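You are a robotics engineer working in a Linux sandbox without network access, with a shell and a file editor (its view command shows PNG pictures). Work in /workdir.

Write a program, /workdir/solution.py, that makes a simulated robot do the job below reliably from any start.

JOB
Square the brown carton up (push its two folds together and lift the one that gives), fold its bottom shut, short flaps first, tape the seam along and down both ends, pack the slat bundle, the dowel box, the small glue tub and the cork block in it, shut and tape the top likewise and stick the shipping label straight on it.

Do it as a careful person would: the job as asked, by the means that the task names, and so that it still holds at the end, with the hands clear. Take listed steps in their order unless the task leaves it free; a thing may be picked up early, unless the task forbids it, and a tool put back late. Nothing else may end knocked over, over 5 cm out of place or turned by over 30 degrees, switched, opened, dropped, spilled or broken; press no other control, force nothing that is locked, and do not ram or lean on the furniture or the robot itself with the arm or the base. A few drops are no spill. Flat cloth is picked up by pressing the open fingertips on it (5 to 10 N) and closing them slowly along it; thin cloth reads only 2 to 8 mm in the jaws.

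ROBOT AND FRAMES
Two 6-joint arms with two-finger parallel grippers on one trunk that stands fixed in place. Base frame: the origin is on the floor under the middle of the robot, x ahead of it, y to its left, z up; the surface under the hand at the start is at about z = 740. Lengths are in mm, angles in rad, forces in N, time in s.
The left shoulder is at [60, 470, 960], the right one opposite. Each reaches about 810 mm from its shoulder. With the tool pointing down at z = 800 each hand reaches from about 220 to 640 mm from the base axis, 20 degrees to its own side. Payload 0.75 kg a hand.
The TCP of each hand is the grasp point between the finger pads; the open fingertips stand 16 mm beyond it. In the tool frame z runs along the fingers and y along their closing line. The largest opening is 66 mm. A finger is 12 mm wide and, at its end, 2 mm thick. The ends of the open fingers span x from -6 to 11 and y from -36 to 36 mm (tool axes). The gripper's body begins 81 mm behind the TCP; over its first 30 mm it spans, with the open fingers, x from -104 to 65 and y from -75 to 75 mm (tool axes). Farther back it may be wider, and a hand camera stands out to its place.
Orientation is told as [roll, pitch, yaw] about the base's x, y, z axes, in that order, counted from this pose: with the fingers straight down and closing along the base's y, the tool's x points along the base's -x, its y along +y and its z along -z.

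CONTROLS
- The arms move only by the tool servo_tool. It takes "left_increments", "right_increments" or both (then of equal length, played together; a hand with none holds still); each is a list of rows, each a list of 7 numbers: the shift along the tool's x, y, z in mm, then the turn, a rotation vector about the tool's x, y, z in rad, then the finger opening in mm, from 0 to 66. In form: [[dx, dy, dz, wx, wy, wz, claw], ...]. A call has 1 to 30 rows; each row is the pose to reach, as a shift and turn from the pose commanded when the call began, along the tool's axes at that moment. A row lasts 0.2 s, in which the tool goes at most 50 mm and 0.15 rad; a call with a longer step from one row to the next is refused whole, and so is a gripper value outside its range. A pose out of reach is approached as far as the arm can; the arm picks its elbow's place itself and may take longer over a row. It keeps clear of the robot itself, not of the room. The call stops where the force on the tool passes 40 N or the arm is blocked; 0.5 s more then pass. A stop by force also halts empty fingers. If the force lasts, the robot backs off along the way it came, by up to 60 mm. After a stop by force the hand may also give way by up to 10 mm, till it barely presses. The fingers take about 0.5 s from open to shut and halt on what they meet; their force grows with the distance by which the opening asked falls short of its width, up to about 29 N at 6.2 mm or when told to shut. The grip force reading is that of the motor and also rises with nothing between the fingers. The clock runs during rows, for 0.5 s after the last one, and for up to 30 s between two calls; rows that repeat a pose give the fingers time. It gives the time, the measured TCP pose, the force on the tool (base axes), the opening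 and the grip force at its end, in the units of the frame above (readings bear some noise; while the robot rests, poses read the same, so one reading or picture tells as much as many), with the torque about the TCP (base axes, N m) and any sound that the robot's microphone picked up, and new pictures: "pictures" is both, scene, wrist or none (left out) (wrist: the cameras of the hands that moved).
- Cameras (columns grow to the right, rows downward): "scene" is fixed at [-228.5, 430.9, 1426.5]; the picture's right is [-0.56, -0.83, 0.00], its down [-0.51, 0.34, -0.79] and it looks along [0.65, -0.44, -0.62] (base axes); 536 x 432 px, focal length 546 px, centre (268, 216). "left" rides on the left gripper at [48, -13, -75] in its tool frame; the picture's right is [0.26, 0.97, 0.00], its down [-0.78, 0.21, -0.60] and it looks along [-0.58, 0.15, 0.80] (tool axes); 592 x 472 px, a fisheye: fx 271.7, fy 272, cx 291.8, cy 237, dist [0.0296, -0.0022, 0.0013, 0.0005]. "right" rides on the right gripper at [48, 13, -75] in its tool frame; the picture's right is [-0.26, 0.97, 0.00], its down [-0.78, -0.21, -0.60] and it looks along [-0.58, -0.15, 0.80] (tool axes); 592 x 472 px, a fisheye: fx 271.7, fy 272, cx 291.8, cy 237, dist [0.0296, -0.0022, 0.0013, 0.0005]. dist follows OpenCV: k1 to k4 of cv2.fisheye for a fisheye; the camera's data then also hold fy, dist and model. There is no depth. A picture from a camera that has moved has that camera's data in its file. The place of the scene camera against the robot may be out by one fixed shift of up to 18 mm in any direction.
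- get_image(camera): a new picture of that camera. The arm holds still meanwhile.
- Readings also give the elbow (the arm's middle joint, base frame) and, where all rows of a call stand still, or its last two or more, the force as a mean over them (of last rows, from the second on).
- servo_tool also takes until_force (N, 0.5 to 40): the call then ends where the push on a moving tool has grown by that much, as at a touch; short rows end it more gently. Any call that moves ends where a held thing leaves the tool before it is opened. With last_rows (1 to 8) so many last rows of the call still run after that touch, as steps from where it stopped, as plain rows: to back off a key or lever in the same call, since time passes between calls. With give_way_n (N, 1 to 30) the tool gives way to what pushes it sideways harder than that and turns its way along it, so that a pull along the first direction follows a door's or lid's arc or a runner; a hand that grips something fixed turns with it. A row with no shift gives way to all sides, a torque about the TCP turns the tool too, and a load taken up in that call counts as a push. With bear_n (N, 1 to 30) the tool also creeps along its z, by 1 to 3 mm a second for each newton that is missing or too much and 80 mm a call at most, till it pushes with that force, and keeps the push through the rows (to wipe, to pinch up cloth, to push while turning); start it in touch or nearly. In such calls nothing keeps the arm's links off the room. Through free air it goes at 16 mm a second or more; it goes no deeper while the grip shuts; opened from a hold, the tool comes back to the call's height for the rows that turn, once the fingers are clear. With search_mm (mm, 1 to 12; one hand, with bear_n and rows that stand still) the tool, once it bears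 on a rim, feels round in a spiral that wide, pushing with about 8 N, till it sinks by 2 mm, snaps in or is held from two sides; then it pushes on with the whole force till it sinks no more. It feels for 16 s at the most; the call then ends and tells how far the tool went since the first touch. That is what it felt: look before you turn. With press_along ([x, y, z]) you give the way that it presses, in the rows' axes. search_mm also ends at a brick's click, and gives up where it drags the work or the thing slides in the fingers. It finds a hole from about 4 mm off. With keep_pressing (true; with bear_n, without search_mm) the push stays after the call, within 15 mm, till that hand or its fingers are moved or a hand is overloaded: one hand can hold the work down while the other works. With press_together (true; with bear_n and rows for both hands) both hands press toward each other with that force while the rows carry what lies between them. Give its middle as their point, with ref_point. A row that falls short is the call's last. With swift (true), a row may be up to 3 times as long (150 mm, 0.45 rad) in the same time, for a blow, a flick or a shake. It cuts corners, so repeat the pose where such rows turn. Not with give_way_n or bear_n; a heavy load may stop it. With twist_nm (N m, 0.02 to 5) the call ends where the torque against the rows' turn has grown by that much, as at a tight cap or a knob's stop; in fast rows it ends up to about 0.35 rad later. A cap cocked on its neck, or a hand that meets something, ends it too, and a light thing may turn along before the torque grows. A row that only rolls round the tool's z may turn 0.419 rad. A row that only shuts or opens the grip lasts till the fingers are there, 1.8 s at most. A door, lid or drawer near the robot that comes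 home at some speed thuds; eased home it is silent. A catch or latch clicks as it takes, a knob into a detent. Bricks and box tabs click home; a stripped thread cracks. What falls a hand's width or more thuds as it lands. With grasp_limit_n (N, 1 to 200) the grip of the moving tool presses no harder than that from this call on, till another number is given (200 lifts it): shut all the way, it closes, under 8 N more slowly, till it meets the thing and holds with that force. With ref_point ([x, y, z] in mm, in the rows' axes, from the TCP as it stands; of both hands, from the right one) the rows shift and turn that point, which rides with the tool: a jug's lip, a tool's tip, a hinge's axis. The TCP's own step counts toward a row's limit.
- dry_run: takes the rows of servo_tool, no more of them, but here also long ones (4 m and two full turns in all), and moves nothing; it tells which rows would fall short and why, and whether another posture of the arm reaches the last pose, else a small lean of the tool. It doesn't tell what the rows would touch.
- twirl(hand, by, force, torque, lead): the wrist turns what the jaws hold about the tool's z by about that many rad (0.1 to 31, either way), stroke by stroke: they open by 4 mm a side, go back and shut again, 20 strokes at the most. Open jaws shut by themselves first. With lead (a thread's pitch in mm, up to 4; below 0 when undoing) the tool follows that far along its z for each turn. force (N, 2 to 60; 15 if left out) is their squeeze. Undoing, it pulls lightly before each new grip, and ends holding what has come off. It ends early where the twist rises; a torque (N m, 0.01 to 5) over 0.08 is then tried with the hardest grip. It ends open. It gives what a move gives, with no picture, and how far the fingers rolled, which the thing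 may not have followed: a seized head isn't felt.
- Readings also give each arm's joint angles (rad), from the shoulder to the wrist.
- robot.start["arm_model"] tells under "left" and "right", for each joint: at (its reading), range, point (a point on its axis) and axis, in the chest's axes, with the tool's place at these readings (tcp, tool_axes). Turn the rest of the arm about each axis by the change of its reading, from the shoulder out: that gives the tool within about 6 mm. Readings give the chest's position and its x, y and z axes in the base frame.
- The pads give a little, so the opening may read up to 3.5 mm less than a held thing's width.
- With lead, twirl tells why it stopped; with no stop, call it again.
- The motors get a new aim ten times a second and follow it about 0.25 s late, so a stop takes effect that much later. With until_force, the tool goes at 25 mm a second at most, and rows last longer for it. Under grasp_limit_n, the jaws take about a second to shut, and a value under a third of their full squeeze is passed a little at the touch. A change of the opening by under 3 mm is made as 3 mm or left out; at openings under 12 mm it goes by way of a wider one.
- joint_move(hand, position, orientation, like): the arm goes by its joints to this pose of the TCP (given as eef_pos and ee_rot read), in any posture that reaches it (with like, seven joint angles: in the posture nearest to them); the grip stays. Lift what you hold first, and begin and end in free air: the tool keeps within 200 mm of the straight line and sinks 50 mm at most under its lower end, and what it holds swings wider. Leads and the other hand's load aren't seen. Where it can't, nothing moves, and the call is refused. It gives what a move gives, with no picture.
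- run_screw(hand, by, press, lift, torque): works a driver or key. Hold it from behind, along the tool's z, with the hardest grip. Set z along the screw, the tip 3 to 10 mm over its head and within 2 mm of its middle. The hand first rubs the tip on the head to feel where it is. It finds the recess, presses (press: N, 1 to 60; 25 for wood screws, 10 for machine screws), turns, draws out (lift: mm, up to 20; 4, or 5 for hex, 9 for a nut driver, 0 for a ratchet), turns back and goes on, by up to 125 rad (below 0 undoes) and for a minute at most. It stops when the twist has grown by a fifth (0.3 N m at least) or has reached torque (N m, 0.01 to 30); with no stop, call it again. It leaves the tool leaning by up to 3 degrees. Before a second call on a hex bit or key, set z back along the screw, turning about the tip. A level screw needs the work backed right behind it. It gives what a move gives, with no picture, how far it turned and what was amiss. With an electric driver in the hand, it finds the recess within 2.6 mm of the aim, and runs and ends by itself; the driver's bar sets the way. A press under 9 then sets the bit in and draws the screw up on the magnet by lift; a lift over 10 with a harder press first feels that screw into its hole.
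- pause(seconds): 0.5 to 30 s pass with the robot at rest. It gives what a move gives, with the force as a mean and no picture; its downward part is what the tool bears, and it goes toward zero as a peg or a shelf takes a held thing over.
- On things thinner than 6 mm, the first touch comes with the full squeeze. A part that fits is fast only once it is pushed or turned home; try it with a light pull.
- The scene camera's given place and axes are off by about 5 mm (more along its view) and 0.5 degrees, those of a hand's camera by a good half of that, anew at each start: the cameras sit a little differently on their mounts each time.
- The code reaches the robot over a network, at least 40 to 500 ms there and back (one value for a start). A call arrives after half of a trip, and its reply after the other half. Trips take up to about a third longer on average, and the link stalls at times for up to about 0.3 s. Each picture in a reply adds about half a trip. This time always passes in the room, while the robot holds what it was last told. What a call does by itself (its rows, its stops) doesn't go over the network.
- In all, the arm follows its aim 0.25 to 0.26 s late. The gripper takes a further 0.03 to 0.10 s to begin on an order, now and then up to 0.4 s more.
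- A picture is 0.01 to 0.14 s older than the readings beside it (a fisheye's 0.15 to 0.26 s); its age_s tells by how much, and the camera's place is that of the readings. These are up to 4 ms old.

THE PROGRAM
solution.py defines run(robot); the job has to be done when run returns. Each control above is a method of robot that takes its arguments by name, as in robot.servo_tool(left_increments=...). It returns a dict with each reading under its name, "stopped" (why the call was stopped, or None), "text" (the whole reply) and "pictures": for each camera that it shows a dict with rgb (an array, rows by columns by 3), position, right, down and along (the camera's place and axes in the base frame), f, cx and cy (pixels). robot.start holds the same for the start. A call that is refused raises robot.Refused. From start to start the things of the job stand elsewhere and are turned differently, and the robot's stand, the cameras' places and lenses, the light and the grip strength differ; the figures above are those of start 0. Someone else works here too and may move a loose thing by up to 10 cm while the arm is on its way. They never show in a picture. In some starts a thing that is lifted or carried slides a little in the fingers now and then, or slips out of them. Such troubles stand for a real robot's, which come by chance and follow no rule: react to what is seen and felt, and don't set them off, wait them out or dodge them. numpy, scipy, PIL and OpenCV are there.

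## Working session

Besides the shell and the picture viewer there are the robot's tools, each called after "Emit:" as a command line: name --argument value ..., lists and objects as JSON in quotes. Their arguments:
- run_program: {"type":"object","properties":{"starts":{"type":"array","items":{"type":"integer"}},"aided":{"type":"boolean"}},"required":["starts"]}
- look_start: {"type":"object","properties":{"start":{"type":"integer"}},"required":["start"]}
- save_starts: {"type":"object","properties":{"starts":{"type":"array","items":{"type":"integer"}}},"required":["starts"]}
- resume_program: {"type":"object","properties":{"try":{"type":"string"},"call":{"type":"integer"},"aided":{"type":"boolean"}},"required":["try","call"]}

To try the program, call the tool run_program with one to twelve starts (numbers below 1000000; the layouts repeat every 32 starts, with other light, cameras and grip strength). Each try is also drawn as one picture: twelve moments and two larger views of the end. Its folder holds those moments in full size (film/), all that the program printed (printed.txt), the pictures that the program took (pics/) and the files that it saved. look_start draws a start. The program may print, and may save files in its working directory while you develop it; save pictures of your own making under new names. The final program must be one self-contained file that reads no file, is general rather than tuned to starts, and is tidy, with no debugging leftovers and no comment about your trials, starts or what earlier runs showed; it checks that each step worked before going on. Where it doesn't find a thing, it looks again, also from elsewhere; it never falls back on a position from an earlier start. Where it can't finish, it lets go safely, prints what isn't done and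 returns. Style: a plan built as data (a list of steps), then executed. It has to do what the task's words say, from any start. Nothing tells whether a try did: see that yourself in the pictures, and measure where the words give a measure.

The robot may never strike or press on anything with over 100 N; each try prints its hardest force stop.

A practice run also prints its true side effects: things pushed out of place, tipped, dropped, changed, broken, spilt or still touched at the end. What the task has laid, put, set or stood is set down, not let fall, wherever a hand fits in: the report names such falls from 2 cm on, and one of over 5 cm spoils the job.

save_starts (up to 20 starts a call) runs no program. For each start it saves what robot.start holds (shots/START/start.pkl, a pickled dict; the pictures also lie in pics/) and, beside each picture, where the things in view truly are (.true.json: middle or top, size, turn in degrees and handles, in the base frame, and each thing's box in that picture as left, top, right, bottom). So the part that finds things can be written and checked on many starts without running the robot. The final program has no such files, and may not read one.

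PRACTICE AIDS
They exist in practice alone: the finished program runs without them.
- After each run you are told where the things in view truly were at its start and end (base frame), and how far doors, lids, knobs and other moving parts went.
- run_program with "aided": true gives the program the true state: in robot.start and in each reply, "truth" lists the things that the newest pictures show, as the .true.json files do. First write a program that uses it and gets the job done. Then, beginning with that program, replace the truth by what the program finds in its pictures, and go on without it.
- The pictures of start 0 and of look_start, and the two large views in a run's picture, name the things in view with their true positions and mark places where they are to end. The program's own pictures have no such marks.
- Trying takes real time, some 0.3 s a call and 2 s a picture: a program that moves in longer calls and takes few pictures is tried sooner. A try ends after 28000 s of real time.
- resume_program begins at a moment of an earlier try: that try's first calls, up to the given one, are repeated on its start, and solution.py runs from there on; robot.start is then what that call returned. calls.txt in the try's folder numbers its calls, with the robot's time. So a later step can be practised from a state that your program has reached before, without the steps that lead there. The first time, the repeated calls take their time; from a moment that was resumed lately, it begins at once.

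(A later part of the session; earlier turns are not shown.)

Emit:
run_program --starts '[0,5,8,15,9]' --aided true

```text
start 0: the program ran to its end; ended at 279 s after 142 calls; force stops 2, the hardest at 46 N; side effects: none; picture: runs/085_start0/film.png
truly, at the start (base frame, mm): brown carton middle [425.0, 41.0, 742.0], turned -72.0 degrees; slat bundle middle [485.0, 258.0, 755.0], turned 96.0 degrees; brown carton inside top [388.0, 29.0, 818.0], turned -72.0 degrees; dowel box middle [342.0, 241.0, 757.0], turned 29.0 degrees; small glue tub middle [594.0, 128.0, 757.0], turned -51.0 degrees; cork block middle [408.0, 394.0, 754.0], turned -35.0 degrees; shipping label middle [438.0, -535.0, 815.0], turned -85.0 degrees; brown carton back bottom flap middle [393.0, -127.0, 751.0], turned to 0.0 degrees (shut 90.0, open 0.0); brown carton back wall middle [472.0, -101.0, 751.0], turned to 178.0 degrees (shut 90.0, open 0.0); brown carton front bottom flap middle [346.0, 15.0, 742.0], turned to 0.0 degrees (shut 90.0, open 0.0); brown carton left top flap middle [490.0, 100.0, 748.0], turned to 0.0 degrees (shut 90.0, open 0.0); brown carton left wall middle [414.0, 75.0, 748.0], turned to 2.0 degrees (shut 90.0, open 0.0); brown carton left bottom flap middle [339.0, 50.0, 748.0], turned to 0.0 degrees (shut 90.0, open 0.0); brown carton front top flap middle [505.0, 68.0, 742.0], turned to 0.0 degrees (shut 90.0, open 0.0); brown carton back top flap middle [552.0, -75.0, 751.0], turned to 0.0 degrees (shut 90.0, open 0.0); red tape gun middle [489.0, -379.0, 769.0], turned 2.0 degrees
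truly, at the end (base frame, mm): brown carton middle [458.0, -62.0, 742.0], turned -69.0 degrees; slat bundle middle [485.0, 258.0, 755.0], turned 96.0 degrees; brown carton inside top [421.0, -76.0, 818.0], turned -69.0 degrees; dowel box middle [342.0, 241.0, 757.0], turned 29.0 degrees; small glue tub middle [594.0, 128.0, 757.0], turned -51.0 degrees; cork block middle [408.0, 394.0, 754.0], turned -35.0 degrees; shipping label middle [438.0, -535.0, 815.0], turned -85.0 degrees; brown carton left wall middle [443.0, -25.0, 770.0], turned to 19.0 degrees (shut 90.0, open 0.0); brown carton left top flap middle [518.0, 4.0, 770.0], turned to -0.8 degrees (shut 90.0, open 0.0); brown carton left bottom flap middle [369.0, -53.0, 770.0], turned to -0.9 degrees (shut 90.0, open 0.0); brown carton front top flap middle [536.0, -31.0, 742.0], turned to 1.0 degrees (shut 90.0, open 0.0); brown carton front bottom flap middle [379.0, -92.0, 742.0], turned to 1.1 degrees (shut 90.0, open 0.0); brown carton back wall middle [508.0, -194.0, 794.0], turned to 161.0 degrees (shut 90.0, open 0.0); brown carton back bottom flap middle [430.0, -224.0, 794.0], turned to 0.1 degrees (shut 90.0, open 0.0); brown carton back top flap middle [587.0, -164.0, 794.0], turned to 0.2 degrees (shut 90.0, open 0.0); brown carton right bottom flap middle [448.0, -260.0, 767.0], turned to 0.8 degrees (shut 90.0, open 0.0)
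truly, parts that move: brown carton back bottom flap turns from 90 (shut) to 0 (open) degrees: 0 at the start, 0 to 0.1 on the way, 0.1 at the end; brown carton back wall turns from 90 (shut) to 0 (open) degrees: 178 at the start, 108.2 to 178 on the way, 161 at the end; brown carton front bottom flap turns from 90 (shut) to 0 (open) degrees: 0 at the start, 0 to 1.1 on the way, 1.1 at the end; brown carton left top flap turns from 90 (shut) to 0 (open) degrees: 0 at the start, -0.8 to 0 on the way, -0.8 at the end; brown carton left wall turns from 90 (shut) to 0 (open) degrees: 2 at the start, 2 to 71.8 on the way, 19 at the end; brown carton left bottom flap turns from 90 (shut) to 0 (open) degrees: 0 at the start, -0.9 to 0 on the way, -0.9 at the end; brown carton front top flap turns from 90 (shut) to 0 (open) degrees: 0 at the start, 0 to 1 on the way, 1 at the end; brown carton back top flap turns from 90 (shut) to 0 (open) degrees: 0 at the start, 0 to 0.2 on the way, 0.2 at the end

start 5: the program ran to its end; ended at 223 s after 124 calls; force stops 0; side effects: pk gun is still touched; picture: runs/085_start5/film.png
truly, at the start (base frame, mm): brown carton middle [445.0, 234.0, 742.0], turned -76.0 degrees; slat bundle middle [466.0, 394.0, 755.0], turned 177.0 degrees; brown carton inside top [407.0, 224.0, 818.0], turned -76.0 degrees; dowel box middle [420.0, 503.0, 757.0], turned -86.0 degrees; small glue tub middle [696.0, 239.0, 757.0], turned 92.0 degrees; cork block middle [682.0, 426.0, 754.0], turned 79.0 degrees; shipping label middle [610.0, -351.0, 815.0], turned -93.0 degrees; brown carton back bottom flap middle [399.0, 68.0, 751.0], turned to 0.0 degrees (shut 90.0, open 0.0); brown carton back wall middle [481.0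, 88.0, 751.0], turned to 178.0 degrees (shut 90.0, open 0.0); brown carton left bottom flap middle [359.0, 249.0, 748.0], turned to 0.0 degrees (shut 90.0, open 0.0); brown carton left wall middle [437.0, 268.0, 748.0], turned to 2.0 degrees (shut 90.0, open 0.0); brown carton front bottom flap middle [364.0, 214.0, 742.0], turned to 0.0 degrees (shut 90.0, open 0.0); brown carton back top flap middle [562.0, 108.0, 751.0], turned to 0.0 degrees (shut 90.0, open 0.0); brown carton left top flap middle [514.0, 287.0, 748.0], turned to 0.0 degrees (shut 90.0, open 0.0); red tape gun middle [609.0, -200.0, 769.0], turned 4.0 degrees
truly, at the end (base frame, mm): slat bundle middle [591.0, 462.0, 755.0], turned -91.0 degrees; brown carton inside top [407.0, 224.0, 818.0], turned -76.0 degrees; dowel box middle [420.0, 503.0, 757.0], turned -86.0 degrees; small glue tub middle [696.0, 239.0, 757.0], turned 92.0 degrees; cork block middle [682.0, 426.0, 754.0], turned 79.0 degrees; shipping label middle [610.0, -351.0, 815.0], turned -93.0 degrees; red tape gun middle [549.0, -53.0, 1385.0], turned 70.0 degrees; brown carton left wall middle [437.0, 268.0, 748.0], turned to 2.0 degrees (shut 90.0, open 0.0); brown carton left bottom flap middle [359.0, 249.0, 748.0], turned to 0.0 degrees (shut 90.0, open 0.0)
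truly, parts that move: brown carton back bottom flap turns from 90 (shut) to 0 (open) degrees: 0 at the start, 0 to 0 on the way, 0 at the end; brown carton back wall turns from 90 (shut) to 0 (open) degrees: 178 at the start, 178 to 178 on the way, 178 at the end; brown carton left bottom flap turns from 90 (shut) to 0 (open) degrees: 0 at the start, 0 to 0 on the way, 0 at the end; brown carton left wall turns from 90 (shut) to 0 (open) degrees: 2 at the start, 2 to 2 on the way, 2 at the end; brown carton front bottom flap turns from 90 (shut) to 0 (open) degrees: 0 at the start, 0 to 0 on the way, 0 at the end; brown carton back top flap turns from 90 (shut) to 0 (open) degrees: 0 at the start, 0 to 0 on the way, 0 at the end; brown carton left top flap turns from 90 (shut) to 0 (open) degrees: 0 at the start, 0 to 0 on the way, 0 at the end; brown carton front top flap turns from 90 (shut) to 0 (open) degrees: 0 at the start, 0 to 0 on the way, 0 at the end

start 8: the program ran to its end; ended at 641 s after 351 calls; force stops 0; side effects: pk dowels is still touched; picture: runs/085_start8/film.png
truly, at the start (base frame, mm): slat bundle middle [480.0, 361.0, 755.0], turned 142.0 degrees; brown carton inside top [464.0, 53.0, 818.0], turned -113.0 degrees; dowel box middle [372.0, 490.0, 757.0], turned 159.0 degrees; small glue tub middle [350.0, 337.0, 757.0], turned 3.0 degrees; cork block middle [605.0, 232.0, 754.0], turned -62.0 degrees; shipping label middle [552.0, -498.0, 815.0], turned -68.0 degrees; brown carton back bottom flap middle [365.0, -68.0, 751.0], turned to 0.0 degrees (shut 90.0, open 0.0); brown carton right bottom flap middle [355.0, -102.0, 744.0], turned to -0.0 degrees (shut 90.0, open 0.0); brown carton back wall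 middle [442.0, -100.0, 751.0], turned to 178.0 degrees (shut 90.0, open 0.0); brown carton front bottom flap middle [423.0, 71.0, 742.0], turned to 0.0 degrees (shut 90.0, open 0.0); brown carton left bottom flap middle [440.0, 101.0, 748.0], turned to 0.0 degrees (shut 90.0, open 0.0); brown carton back top flap middle [520.0, -132.0, 751.0], turned to 0.0 degrees (shut 90.0, open 0.0); brown carton left wall middle [514.0, 71.0, 748.0], turned to 2.0 degrees (shut 90.0, open 0.0); brown carton front top flap middle [578.0, 6.0, 742.0], turned to 0.0 degrees (shut 90.0, open 0.0); brown carton left top flap middle [588.0, 40.0, 748.0], turned to 0.0 degrees (shut 90.0, open 0.0); red tape gun middle [512.0, -306.0, 769.0], turned 1.0 degrees
truly, at the end (base frame, mm): brown carton middle [361.0, -41.0, 787.0], turned 157.0 degrees; slat bundle middle [348.0, 46.0, 762.0], turned 67.0 degrees; brown carton inside top [392.0, 29.0, 748.0], turned 157.0 degrees; dowel box middle [612.0, -2.0, 1079.0], turned -86.0 degrees; small glue tub middle [350.0, 337.0, 757.0], turned 3.0 degrees; cork block middle [605.0, 232.0, 754.0], turned -62.0 degrees; shipping label middle [552.0, -498.0, 815.0], turned -68.0 degrees; brown carton front top flap middle [361.0, -41.0, 871.0], turned to 0.6 degrees (shut 90.0, open 0.0); brown carton left top flap middle [492.0, -14.0, 867.0], turned to 0.0 degrees (shut 90.0, open 0.0); brown carton right top flap middle [287.0, 75.0, 867.0], turned to -0.0 degrees (shut 90.0, open 0.0); brown carton back top flap middle [417.0, 102.0, 871.0], turned to -0.1 degrees (shut 90.0, open 0.0); brown carton right wall middle [287.0, 75.0, 787.0], turned to 87.7 degrees (shut 90.0, open 0.0); brown carton left wall middle [492.0, -14.0, 787.0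], turned to 87.7 degrees (shut 90.0, open 0.0); brown carton front bottom flap middle [377.0, -6.0, 742.0], turned to 90.1 degrees (shut 90.0, open 0.0); brown carton back wall middle [417.0, 102.0, 787.0], turned to 92.3 degrees (shut 90.0, open 0.0); brown carton right bottom flap middle [322.0, 61.0, 746.0], turned to 89.8 degrees (shut 90.0, open 0.0)
truly, parts that move: brown carton back bottom flap turns from 90 (shut) to 0 (open) degrees: 0 at the start, -6.8 to 90.3 on the way, 90.1 at the end; brown carton right bottom flap turns from 90 (shut) to 0 (open) degrees: -0 at the start, -0 to 91.8 on the way, 89.8 at the end; brown carton back wall turns from 90 (shut) to 0 (open) degrees: 178 at the start, 45 to 178 on the way, 92.3 at the end; brown carton front bottom flap turns from 90 (shut) to 0 (open) degrees: 0 at the start, -1.5 to 90.3 on the way, 90.1 at the end; brown carton left bottom flap turns from 90 (shut) to 0 (open) degrees: 0 at the start, 0 to 93.7 on the way, 89.8 at the end; brown carton back top flap turns from 90 (shut) to 0 (open) degrees: 0 at the start, -2.5 to 3.1 on the way, -0.1 at the end; brown carton left wall turns from 90 (shut) to 0 (open) degrees: 2 at the start, 2 to 135 on the way, 87.7 at the end; brown carton front top flap turns from 90 (shut) to 0 (open) degrees: 0 at the start, 0 to 12.7 on the way, 0.6 at the end

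start 15: the program ran to its end; ended at 707 s after 395 calls; force stops 0; side effects: none; picture: runs/085_start15/film.png
truly, at the start (base frame, mm): brown carton middle [433.0, 75.0, 742.0], turned -90.0 degrees; slat bundle middle [451.0, 364.0, 755.0], turned -178.0 degrees; brown carton inside top [393.0, 75.0, 818.0], turned -90.0 degrees; dowel box middle [431.0, 476.0, 757.0], turned 71.0 degrees; small glue tub middle [609.0, 54.0, 757.0], turned 3.0 degrees; cork block middle [610.0, 206.0, 754.0], turned 98.0 degrees; shipping label middle [493.0, -445.0, 815.0], turned -90.0 degrees; brown carton back bottom flap middle [349.0, -75.0, 751.0], turned to 0.0 degrees (shut 90.0, open 0.0); brown carton back wall middle [433.0, -75.0, 751.0], turned to 178.0 degrees (shut 90.0, open 0.0); brown carton left wall middle [433.0, 110.0, 748.0], turned to 2.0 degrees (shut 90.0, open 0.0); brown carton left top flap middle [513.0, 110.0, 748.0], turned to 0.0 degrees (shut 90.0, open 0.0); brown carton left bottom flap middle [353.0, 110.0, 748.0], turned to 0.0 degrees (shut 90.0, open 0.0); brown carton front bottom flap middle [349.0, 75.0, 742.0], turned to 0.0 degrees (shut 90.0, open 0.0); brown carton back top flap middle [517.0, -75.0, 751.0], turned to 0.0 degrees (shut 90.0, open 0.0); brown carton front top flap middle [517.0, 75.0, 742.0], turned to 0.0 degrees (shut 90.0, open 0.0); red tape gun middle [462.0, -291.0, 769.0], turned 10.0 degrees
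truly, at the end (base frame, mm): brown carton middle [349.0, -128.0, 861.0], turned -31.0 degrees; slat bundle middle [451.0, 364.0, 755.0], turned -178.0 degrees; brown carton inside top [388.0, -62.0, 901.0], turned -31.0 degrees; dowel box middle [431.0, 476.0, 757.0], turned 71.0 degrees; small glue tub middle [609.0, 54.0, 757.0], turned 3.0 degrees; cork block middle [610.0, 206.0, 754.0], turned 98.0 degrees; shipping label middle [493.0, -445.0, 815.0], turned -90.0 degrees; red tape gun middle [524.0, -296.0, 769.0], turned -1.0 degrees; brown carton right wall middle [486.0, -121.0, 861.0], turned to 88.3 degrees (shut 90.0, open 0.0); brown carton back bottom flap middle [412.0, -31.0, 907.0], turned to 90.1 degrees (shut 90.0, open 0.0); label feeder middle [519.0, -445.0, 777.0], turned -90.0 degrees; brown carton right bottom flap middle [454.0, -100.0, 903.0], turned to 89.8 degrees (shut 90.0, open 0.0); brown carton back wall middle [431.0, 1.0, 861.0], turned to 91.7 degrees (shut 90.0, open 0.0); brown carton right top flap middle [486.0, -121.0, 782.0], turned to -0.0 degrees (shut 90.0, open 0.0); brown carton left bottom flap middle [326.0, -26.0, 903.0], turned to 89.8 degrees (shut 90.0, open 0.0); brown carton front bottom flap middle [368.0, -95.0, 907.0], turned to 90.0 degrees (shut 90.0, open 0.0)
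truly, parts that move: brown carton back bottom flap turns from 90 (shut) to 0 (open) degrees: 0 at the start, -6.6 to 90.3 on the way, 90.1 at the end; brown carton back wall turns from 90 (shut) to 0 (open) degrees: 178 at the start, 45 to 178 on the way, 91.7 at the end; brown carton left wall turns from 90 (shut) to 0 (open) degrees: 2 at the start, 2 to 135 on the way, 88.3 at the end; brown carton left top flap turns from 90 (shut) to 0 (open) degrees: 0 at the start, 0 to 0 on the way, 0 at the end; brown carton left bottom flap turns from 90 (shut) to 0 (open) degrees: 0 at the start, 0 to 96.3 on the way, 89.8 at the end; brown carton front bottom flap turns from 90 (shut) to 0 (open) degrees: 0 at the start, -1.5 to 90.3 on the way, 90 at the end; brown carton back top flap turns from 90 (shut) to 0 (open) degrees: 0 at the start, -2.5 to 1.6 on the way, -0.1 at the end; brown carton front top flap turns from 90 (shut) to 0 (open) degrees: 0 at the start, -0.1 to 7.7 on the way, 1.5 at the end

start 9: the program ran to its end; ended at 1343 s after 742 calls; force stops 0; side effects: none; picture: runs/085_start9/film.png
truly, at the start (base frame, mm): slat bundle middle [433.0, 175.0, 755.0], turned -1.0 degrees; brown carton inside top [476.0, -36.0, 818.0], turned -92.0 degrees; dowel box middle [434.0, 341.0, 757.0], turned 102.0 degrees; small glue tub middle [639.0, 296.0, 757.0], turned 82.0 degrees; cork block middle [571.0, 196.0, 754.0], turned 129.0 degrees; shipping label middle [534.0, -564.0, 815.0], turned -117.0 degrees; brown carton back bottom flap middle [426.0, -184.0, 751.0], turned to 0.0 degrees (shut 90.0, open 0.0); brown carton front bottom flap middle [432.0, -34.0, 742.0], turned to 0.0 degrees (shut 90.0, open 0.0);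 brown carton left bottom flap middle [437.0, 1.0, 748.0], turned to 0.0 degrees (shut 90.0, open 0.0); brown carton back wall middle [510.0, -187.0, 751.0], turned to 178.0 degrees (shut 90.0, open 0.0); brown carton left wall middle [517.0, -2.0, 748.0], turned to 2.0 degrees (shut 90.0, open 0.0); brown carton back top flap middle [594.0, -190.0, 751.0], turned to 0.0 degrees (shut 90.0, open 0.0); brown carton front top flap middle [600.0, -40.0, 742.0], turned to 0.0 degrees (shut 90.0, open 0.0); brown carton left top flap middle [597.0, -5.0, 748.0], turned to 0.0 degrees (shut 90.0, open 0.0); red tape gun middle [509.0, -398.0, 769.0], turned -3.0 degrees
truly, at the end (base frame, mm): brown carton middle [423.0, -17.0, 787.0], turned 147.0 degrees; brown carton inside top [466.0, 47.0, 748.0], turned 147.0 degrees; shipping label middle [445.0, 17.0, 835.0], turned -124.0 degrees; red tape gun middle [509.0, -406.0, 769.0], turned -9.0 degrees; label feeder middle [557.0, -576.0, 777.0], turned -117.0 degrees; brown carton right top flap middle [402.0, 91.0, 829.0], turned to 89.8 degrees (shut 90.0, open 0.0); brown carton right wall middle [370.0, 111.0, 787.0], turned to 87.5 degrees (shut 90.0, open 0.0); brown carton back top flap middle [481.0, 83.0, 833.0], turned to 90.1 degrees (shut 90.0, open 0.0); brown carton back wall middle [502.0, 115.0, 787.0], turned to 92.5 degrees (shut 90.0, open 0.0)
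truly, parts that move: brown carton back bottom flap turns from 90 (shut) to 0 (open) degrees: 0 at the start, -5.7 to 90.3 on the way, 90 at the end; brown carton front bottom flap turns from 90 (shut) to 0 (open) degrees: 0 at the start, -1.5 to 90.3 on the way, 90 at the end; brown carton left bottom flap turns from 90 (shut) to 0 (open) degrees: 0 at the start, 0 to 94.1 on the way, 89.7 at the end; brown carton back wall turns from 90 (shut) to 0 (open) degrees: 178 at the start, 45 to 178 on the way, 92.5 at the end; brown carton left wall turns from 90 (shut) to 0 (open) degrees: 2 at the start, 2 to 135 on the way, 87.5 at the end; brown carton back top flap turns from 90 (shut) to 0 (open) degrees: 0 at the start, -1.9 to 90.3 on the way, 90.1 at the end; brown carton front top flap turns from 90 (shut) to 0 (open) degrees: 0 at the start, 0 to 90.3 on the way, 90.1 at the end; brown carton left top flap turns from 90 (shut) to 0 (open) degrees: 0 at the start, 0 to 96.1 on the way, 89.8 at the end
```

```bash
cd /workdir && python3 f.py
```

```text
==085_start0
<survey 44>; touch 0.4 1.1; contact 1.7 20.5; ! 66 row 13 left hand: the force on the tool passed its limit at 46 N the readings are from after the stop; Trying to square the carton up: row 13 left hand: the force on the tool passed its limit at 46 N the readings are from after the stop; the commanded pose is now the measured one.; <start_afresh 89>; touch 0.5 1.4; contact -2.2 22.9; touch 0.4 1.2; contact -1.0 22.8; ! 133 row 25 left hand: the force on the tool passed its limit at 40 N the readings are from after the stop; Trying to square the carton up: row 25 left hand: the force on the tool passed its limit at 40 N the readings are from after the stop; the commanded pose is now the measured one.;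 ! 142 heard: thud; NOT DONE square the carton up

==085_start15
<survey 44>; spot gun 10.0 530., -290., -15; gr gun 21.6 32.3 0.1 -0.1 0.1; G#61 gun 88 0.71 d 1 2 -4 r 0.4 2.3 0.9 w21.6 true -2 2 -1; down 0 0 8 | 0 0 3; <make_room 73>; C#81 69 0.42 432 -4 747 y-91 c2 0 0 0 0 e1.6; touch 0.0 0.1; contact 0.2 19.4; R 95 -5 1 -7; -1 0 4; 436 -46 820 y-93 c91 0 0 0 0; <square_up 103>; <stand_up 124>; <fold_short_flaps 138>; ! 152 row 1 left hand: the held thing left the tool; <fold_front_flap 169>; <fold_back_flap 181>; gr gun 21.6 32.1 1.1 -0.7 -0.1; <take_gun 195>; REFUSED 197 joint_move it found no way there; nothing moved 0.29 0.13 0 1.57 1 0.32 -0.45; REFUSED 198 joint_move it found no way ther 0.29 0.07 0 1.51 1.16 0.35 -0.82; REFUSED 199 joint_move it found no way ther 0.05 -0.01 0 1.39 0.85 0.33 -0.65; s 138 -8 -2 | 2 -1 0 21.6; G#210 gun 48 0.56 d 1 0 2 r 1.8 1.5 -0.1 w21.6 true 0 -1 1; s 138 -8 -2 | 1 -1 1 21.6; s 126 40 -2 -10 0 | -14 4 1 22.1 rr; s 138 40 -2 | 2 -1 1 21.6; s 134 72 0 | -1 1 2 21.6; s 94 71 8 | 1 0 0 21.6; G#221 gun 39 0.57 d 3 1 1 r 0.5 1.1 1.2 w21.6 true 1 -1 0; s 94 71 8 | 0 1 -1 21.6; s 28 59 10 0 -14 | 4 0 -1 21.6 rrr; s 28 71 10 | -2 1 -1 21.6 r; s 28 71 10 | 0 0 1 21.6; G#238 gun 45 0.60 d 4 1 1 r 0 1.5 1.7 w21.6 true 1 -1 0; s 28 71 10 | 0 0 2 21.6; s -106 59 12 0 -14 | 4 -2 -1 21.6 rrr r; s -106 71 12 | -2 0 1 21.6; s -134 68 45 | 0 0 -1 21.6; s -138 42 62 | 0 1 -1 21.6; G#251 gun 11 0.38 d 3 1 0 r -0.8 0.2 -2.2 w21.6 true 1 -1 -1; s -138 42 62 | 0 0 -2 21.6; s -126 0 62 8 0 | 9 3 0 22.1 rr; s -138 0 62 | 1 0 0 22.1; s -126 2 62 8 | 8 2 0 22.1; s -126 2 46 8 | 12 4 -2 22.1; s -126 2 40 10 | 14 4 1 22.5 snap; C#263 84 0.58 390 -66 861 y-32 c89 49 90 91 90 TRUE 391 -66 861 y-32 c88 90 90 90 90 1 0 5 0 a1; Trying to shut and tape the bottom: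 the long flaps do not stay down.; C#277 288 0.57 391 -66 861 y-32 c89 88 76 91 86 TRUE 391 -66 861 y-32 c88 90 90 90 90 1 0 5 0 a0; L#280 feeder -4 0.32 489 -452 812 y-92 e -1 -2 -3 y-1; <start_afresh 280>; G#284 gun 95 0.72 d 5 2 -5 r -0.1 4.7 1 w21.6 true 3 1 -2; down -4 1 12 | 2 2 4; <put_back 289>; gr gun 21.6 31.8 0.8 0.4 0.9; <take_gun 301>; C#307 99 0.53 391 -67 861 y-32 c90 87 77 91 86 TRUE 391 -66 861 y-32 c88 90 90 90 90 1 0 1 0 a0; s 138 -8 -2 | 1 1 -1 21.6; C#315 94 0.56 391 -68 860 y-32 c90 88 78 91 87 TRUE 391 -67 861 y-32 c88 90 90 90 90 0 0 1 0 a1; G#317 gun 41 0.57 d 0 1 -2 r 2 4.2 0.8 w21.6 true -1 -1 -3; s 138 -8 -2 | 1 0 -1 21.6; s 126 40 -2 -10 0 | -15 5 2 22.1 rr; s 138 40 -2 | -1 1 1 21.6; s 134 72 0 | 1 1 -2 21.6; s 94 71 8 | 1 -1 -1 21.6; C#325 92 0.56 390 -67 861 y-32 c89 88 79 91 87 TRUE 391 -67 861 y-32 c88 90 90 90 90 0 0 1 0 a1; G#327 gun 34 0.55 d 0 1 -2 r 1.2 3.5 0.4 w21.6 true 0 0 -3; s 94 71 8 | 2 0 -1 21.6; s 28 59 10 0 -14 | 6 -2 1 21.6 rrr; s 28 71 10 | 0 0 3 21.6 r; C#340 79 0.52 389 -67 861 y-32 c89 88 81 91 87 TRUE 390 -67 861 y-32 c88 90 90 90 90 0 0 1 0 a1; s 28 71 10 | 0 1 -2 21.6; C#346 52 0.50 390 -68 860 y-32 c90 89 82 91 87 TRUE 390 -67 861 y-31 c88 90 90 90 90 0 0 1 0 a1; G#348 gun 42 0.60 d 1 1 -2 r 0.3 4.2 1.6 w21.6 true 0 -2 -4; s 28 71 10 | 0 1 1 21.6; s -106 59 12 0 -14 | 3 1 0 21.6 rrr r; s -106 71 12 | -1 1 -1 21.6; s -134 68 45 | -2 1 0 21.6; s -138 42 62 | -2 -1 0 21.6; C#360 37 0.47 391 -69 859 y-32 c90 91 83 92 87 TRUE 390 -67 861 y-32 c88 90 90 90 90 0 0 1 0 a1; G#362 gun 14 0.40 d 2 0 -4 r -2.3 3.1 2.5 w21.6 true -1 -1 -3; s -138 42 62 | 0 0 0 21.6; s -126 0 62 8 0 | 8 3 1 21.9 rr; s -138 0 62 | -1 -1 -1 22.1; s -126 2 62 8 | 7 0 0 22.1; s -126 2 46 8 | 11 2 0 22.1; s -126 2 40 10 | 10 2 1 22.3 snap; C#375 81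 0.58 389 -68 861 y-32 c89 48 90 90 90 TRUE 390 -67 861 y-31 c88 90 90 90 90 0 0 1 0 a1; Trying to shut and tape the bottom: the long flaps do not stay down.; G#384 gun 85 0.70 d 2 2 -8 r -0.2 7.4 0.9 w21.6 true -1 2 -5; down -1 0 19 | 3 2 3; NOT DONE shut and tape the bottom

==085_start5
<survey 44>; spot slat 8.0 585., 465., 90; gr slat 45.3 22.2 -0.8 0.6 -0.4; G#66 slat -66 0.00 d 1 -1 -1 r -0 1.7 -0.9 w45.3 true 0 0 1; down 0 0 0 | 1 -1 1; spot gun 3.6 655., -140., 30; gr gun 21.6 32.9 0.2 -0.5 -0.3; REFUSED 89 joint_move it found no way there; nothing moved 0.55 0.47 0 1.24 0.7 0.33 2.39; REFUSED 90 joint_move it found no way ther 0.66 0.34 0 1.28 1.46 0.33 1.98; REFUSED 92 joint_move it found no way ther 0.38 0.23 0 1.28 0.96 0.35 2.18; REFUSED 93 joint_move it found no way ther 0.83 0.35 0 1.32 0.98 0.33 2.19; Trying to make room for the carton: the right arm finds no free way.; REFUSED 100 joint_move it found no way ther 0.52 -0.05 0 1.59 1.26 0.33 0.34; REFUSED 101 joint_move it found no way ther 0.52 0.01 0 1.5 1.35 0.33 0.31; REFUSED 102 joint_move it found no way ther 0.53 0.12 0 1.55 1.22 0.34 0.56; REFUSED 103 joint_move it found no way ther 0.6 -0.36 0 1.57 0.86 0.33 0.37; Trying to make room for the carton: the right arm finds no free way.; REFUSED 109 joint_move it found no way ther 0.7 0.34 0 1.23 0.14 0.33 -0.98; REFUSED 110 joint_move it found no way ther 0.54 0.25 0 1.35 1.14 0.33 -0.71; REFUSED 111 joint_move it found no way ther 0.53 0.17 0 1.06 1.09 0.35 -0.72; REFUSED 112 joint_move it found no way ther 0.45 0.14 0 1.27 0.94 0.35 -0.6; Trying to let go: the right arm finds no free way.; NOT DONE make room for the carton

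==085_start8
<survey 44>; <make_room 45>; touch 2.1 0.9; contact 1.2 18.7; R 95 -24 3 -10; -1 0 1; 463 -68 820 y-117 c84 0 0 0 0; <square_up 73>; <stand_up 93>; C#103 328 0.57 394 -62 866 y-33 c81 0 0 -1 0 TRUE 394 -64 861 y-33 c81 -2 0 0 0 0 0 1 0 a0; <fold_short_flaps 109>; ! 131 row 11 left hand: the held thing left the tool; C#138 167 0.70 399 -66 862 y-32 c89 33 90 89 90 TRUE 399 -64 861 y-32 c88 32 90 90 93 -2 0 7 0 a0; <fold_front_flap 139>; C#144 164 0.62 395 -67 862 y-31 c88 12 90 91 89 TRUE 397 -66 861 y-31 c88 13 90 90 90 -1 0 10 0 a0; C#150 190 0.63 394 -68 863 y-31 c88 91 90 90 90 TRUE 394 -67 862 y-31 c88 90 90 90 90 1 0 11 0 a0; <fold_back_flap 150>; gr gun 21.8 29.5 0.3 0.7 0.3; <take_gun 164>; s 138 -8 -2 | 2 -1 0 21.8; C#171 229 0.70 394 -67 865 y-31 c88 90 90 90 90 TRUE 395 -65 862 y-31 c88 90 90 90 90 2 0 10 0 a0; G#173 gun 47 0.55 d -1 1 -1 r -0.5 0.4 0.1 w21.8 true -1 0 -2; s 138 -8 -2 | 2 -1 1 21.8; s 126 40 -2 -10 0 | -14 6 1 22.1 rr; s 138 40 -2 | 1 -1 2 21.8; s 134 72 0 | -1 0 -1 21.8; s 94 71 8 | -1 1 -1 21.8; C#182 211 0.67 393 -66 865 y-31 c88 90 90 90 90 TRUE 394 -65 863 y-31 c88 90 90 90 90 1 0 10 0 a0; G#184 gun 42 0.55 d 1 3 -1 r 1.1 1.1 1.1 w21.8 true 0 2 -1; s 94 71 8 | -1 0 0 21.8; s 28 59 10 0 -14 | 4 -1 -5 21.8 rrr; s 28 71 10 | -1 0 -2 21.8; C#196 144 0.59 395 -62 863 y-30 c88 90 90 91 90 TRUE 395 -60 861 y-30 c88 90 90 90 90 1 0 10 0 a1; s 28 71 10 | -1 0 0 21.8; C#201 122 0.59 394 -63 863 y-30 c87 90 90 91 90 TRUE 395 -61 861 y-30 c88 90 90 90 90 1 0 10 0 a1; G#203 gun 52 0.59 d 1 2 -1 r 1.8 1.5 0.4 w21.8 true 0 1 -1; s 28 71 10 | -2 1 0 21.8; s -106 59 12 0 -14 | 3 -3 -2 21.8 rrr r; s -106 71 12 | -1 1 -1 21.8; s -134 68 45 | -1 0 1 21.8; s -138 42 62 | -2 1 1 21.8; C#212 38 0.45 394 -62 863 y-30 c88 92 90 92 90 TRUE 395 -61 861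 y-30 c88 90 90 90 90 1 0 10 0 a0; G#214 gun 31 0.48 d 0 3 -1 r 1 2.9 -1.2 w21.8 true 0 1 -1; s -138 42 62 | 1 1 -1 21.8; s -126 0 62 8 0 | 9 2 0 22.1 rr; s -138 0 62 | 2 0 0 22.1; s -126 2 62 8 | 8 2 -1 22.1; s -126 2 46 8 | 12 2 0 22.2 snap; C#226 127 0.55 394 -60 863 y-30 c88 83 90 91 90 TRUE 395 -59 861 y-30 c88 90 90 90 90 1 0 10 0 a1; <tape_seam 226>; G#230 gun 110 0.76 d 2 1 -6 r 0.2 7.3 0.6 w21.8 true 1 1 -6; down -1 0 17 | 4 2 4; <put_back 235>; <check_tape 248>; <park 252>; <turn_over 270>; <park 273>; gr slat 45.3 23.0 -0.1 -0.9 -0.1; G#293 slat 31 0.51 d -1 0 3 r -0.2 1.4 0.8 w45.3 true 2 2 0; down -1 -1 -3 | 1 -1 3; P slat True -44 -1 -28 yaw 91 tilt 0; <slat 299>; gr dowel 50.9 8.4 -0.7 0.5 -0.9; REFUSED 314 joint_move it found no way there; nothing moved 0.51 0.56 0 1.29 -1.82 -0.34 2.2; REFUSED 316 joint_move it found no way ther 0.63 0.52 0 1.21 -1.99 -0.31 1.86; REFUSED 317 joint_move it found no way ther 0.55 0.6 0 1.08 -1.9 -0.33 1.77; REFUSED 319 joint_move it found no way ther 0.8 0.57 0 1.04 -2.15 -0.31 1.91; Trying to pack the dowel box: the left arm finds no free way.; <start_afresh 335>; REFUSED 340 joint_move it found no way ther 0.78 0.66 0 0.96 -1.55 -0.29 0.62; REFUSED 341 joint_move it found no way ther 0.7 0.59 0 0.99 -1.5 -0.33 0.75; REFUSED 342 joint_move it found no way ther 0.6 0.25 0 1.18 -1.81 -0.34 1.1; REFUSED 342 servo_tool row 2 steps farther than a row can; nothing moved 0; Trying to pack the dowel box: the left arm finds no free way.; REFUSED 342 servo_tool row 1 steps farther than a row can; nothing moved 0; Trying to let go: row 1 steps farther than a row can; nothing moved.; NOT DONE pack the dowel box

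==085_start9
<survey 44>; spot slat 8.0 410., 240., 0; gr slat 45.1 27.3 0.9 -0.8 -0.3; G#61 slat 52 0.57 d -2 0 2 r -0.6 0.2 -0.3 w45.1 true -1 2 2; down 2 0 -1 | 0 -1 -2; spot gun 10.0 580., -390., -15; gr gun 21.8 26.9 -0.9 -0.7 -0.7; G#86 gun 91 0.74 d 1 2 -3 r -0.2 4.7 1 w21.8 true 1 0 -2; down -1 0 10 | 1 -1 4; <make_room 97>; touch 1.2 1.6; contact -1.2 21.0; R 95 -7 2 -7; -4 1 1; 514 -151 820 y-94 c90 0 0 0 0; <square_up 128>; <stand_up 149>; <fold_short_flaps 163>; C#177 47 0.58 392 -65 862 y-34 c86 33 77 0 91 TRUE 392 -65 862 y-34 c87 32 90 -1 90 0 0 1 0 a1; ! 178 row 1 left hand: the held thing left the tool; C#189 129 0.70 392 -66 862 y-33 c86 33 77 0 91 TRUE 392 -66 861 y-34 c87 33 88 -1 91 0 0 1 0 a1; <fold_front_flap 195>; <fold_back_flap 206>; gr gun 21.8 26.8 1.6 -0.3 1.; <take_gun 222>; s 138 -8 -2 | 0 0 -2 21.8; G#230 gun 57 0.72 d -1 2 -5 r 0.5 2.7 0.7 w21.8 true -2 2 -3; s 138 -8 -2 | 0 0 0 21.8; s 126 40 -2 -10 0 | -17 6 -1 22.2 rr; s 138 40 -2 | 1 0 -2 21.8; s 134 72 0 | 0 1 -2 21.8; s 94 71 8 | -1 1 -2 21.8; G#240 gun 72 0.77 d 1 3 -7 r 1.6 1.7 1.3 w21.8 true 0 2 -3; s 94 71 8 | 0 1 -1 21.8; s 28 59 10 0 -14 | 3 0 -7 21.8 rrr; s 28 71 10 | 0 0 2 21.8; s 28 71 10 | 0 0 0 21.8; G#259 gun 82 0.77 d 1 3 -7 r 1.6 2.2 1 w21.8 true 0 2 -3; s 28 71 10 | 0 1 -1 21.8; s -106 59 12 0 -14 | 3 -1 -3 21.8 rrr r; s -106 71 12 | -1 1 -1 21.8; s -134 68 45 | -2 0 2 21.8; s -138 42 62 | 1 0 -2 21.8; G#272 gun 55 0.66 d 0 4 -6 r 0 4.6 -2.2 w21.8 true 0 2 -3; s -138 42 62 | 0 1 1 21.8; s -126 0 62 8 0 | 10 4 0 22.6 rr; s -138 0 62 | 1 1 1 22.6; s -126 2 62 8 | 10 4 0 22.6; s -126 2 46 8 | 14 5 -1 22.6 snap; C#283 93 0.56 389 -62 862 y-32 c87 83 90 90 90 TRUE 388 -63 861 y-33 c88 90 90 90 90 2 0 1 0 a0; <tape_seam 283>; G#286 gun 87 0.72 d 0 1 -18 r -0.7 15.1 0.8 w21.8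 true -1 -1 -18; down 2 -1 40 | 0 -3 2; <put_back 292>; <check_tape 303>; <park 305>; <turn_over 323>; <park 326>; gr slat 45.1 27.2 -0.5 -0.8 -0.; pick -1.0 l0; pick -1.2 l0; G#349 slat 30 0.55 d 0 -1 -2 r -1.1 -1.2 -1.4 w45.1 true 2 -2 -4; down 0 -1 3 | 1 0 3; P slat True -45 -3 -28 yaw 91 tilt 0; <slat 356>; gr dowel 51.1 7.6 3 -1.2 1.9; G#381 dowel 54 0.71 d -2 -2 0 r -0.4 0.3 -0.4 w51.1 true -2 -2 0; down -1 -1 0 | 0 1 0; P dowel True 40 -24 -25 yaw 89 tilt 0; <dowel 387>; L#389 tub 0 0.00 635 298 757 y-172 e 0 0 0 y-0; gr tub 53.6 8.8 -1.6 0.5 -0.6; G#417 tub 28 0.65 d -2 0 1 r 1.6 6.3 -0.1 w53.6 true -1 -3 3; down -1 -2 0 | -2 0 -2; P tub True -50 -37 4 yaw 75 tilt 0; <tub 423>; gr cork 49.6 7.7 -0.9 1.7 -1.; G#451 cork 38 0.59 d 1 -2 2 r -0.3 -1.5 0 w49.6 true 2 -1 7; down 1 1 -2 | 0 0 2; P cork True 42 -28 6 yaw 91 tilt 0; <cork 457>; <slide_to_work 478>; <fold_short_flaps 493>; <tuck_front_flap 510>; ! 517 row 6 left hand: the held thing left the tool; C#523 -4 0.57 390 -53 788 y-34 c92 33 77 10 90 TRUE 390 -54 787 y-35 c93 32 88 9 89 90 90 90 90 a1; C#532 67 0.64 390 -53 788 y-33 c91 33 78 9 90 TRUE 390 -54 787 y-35 c93 32 88 9 89 90 90 90 90 a2; <fold_front_flap 538>; <fold_back_flap 549>; L#551 gun 74 0.79 564 -415 768 y-2 e 3 4 -1 y-0; gr gun 21.8 26.9 -0.7 2.4 -0.3; <take_gun 564>; s 138 -8 -2 | -2 0 -1 21.8; G#574 gun 63 0.70 d 1 1 -6 r 0.5 5.8 0.5 w21.8 true -1 1 -4; s 138 -8 -2 | -1 -1 1 21.8; s 126 40 -2 -10 0 | -20 5 -2 22.6 rsnap, rr; s 138 40 -2 | 0 -1 -1 21.8; s 134 72 0 | -1 -1 -1 21.8; s 94 71 8 | -1 -1 0 21.8; G#584 gun 76 0.73 d 2 2 -7 r 0.1 8.3 1.5 w21.8 true 1 2 -5; s 94 71 8 | -2 -1 0 21.8; s 28 59 10 0 -14 | 4 -2 -3 21.8 rrr; s 28 71 10 | -2 -1 -1 21.8; s 28 71 10 | -2 0 1 21.8; G#601 gun 83 0.74 d 2 2 -7 r 0.9 8.5 1.2 w21.8 true 1 2 -5; s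 28 71 10 | 0 -1 0 21.8; s -106 59 12 0 -14 | 2 -3 -1 21.8 rrr r; s -106 71 12 | -2 -1 1 21.8; s -134 68 45 | 0 1 2 21.8; s -138 42 62 | 0 0 3 21.8; G#616 gun 67 0.70 d 1 3 -7 r 0.7 10.1 -1.7 w21.8 true 2 1 -5; s -138 42 62 | 0 1 0 21.8; s -126 0 62 8 0 | 12 5 -1 22.6 rrsnap, r; s -138 0 62 | 0 1 -1 22.6; s -126 2 62 8 | 12 6 -2 22.6; s -126 2 46 8 | 13 5 -3 22.6 snap; C#628 90 0.58 391 -53 787 y-34 c92 83 90 89 90 TRUE 390 -53 787 y-34 c92 90 90 90 90 90 90 90 90 a0; <tape_seam 628>; G#632 gun 85 0.72 d 5 0 -10 r -2.3 11.3 -3.2 w22.6 true 4 -2 -9; down -3 1 27 | 2 1 3; <put_back 637>; <check_tape 648>; <park 650>; P label True 9 0 -17 yaw -1 tilt 28; <take_label 664>; REFUSED 668 joint_move it found no way there; nothing moved 0.67 -0.04 0 2.12 0.11 -0.34 1.01; P label True 4 -37 45 yaw -90 tilt 0; <stick_label 700>; <park 701>; gr gun 21.8 27.3 0.6 0.2 0.3; G#730 gun 94 0.75 d 0 2 -4 r -0.4 2.8 0.8 w21.8 true 0 0 -3; down 0 0 8 | 1 0 1; <return_gun 739>; <park 741>; ALL DONE 136
```

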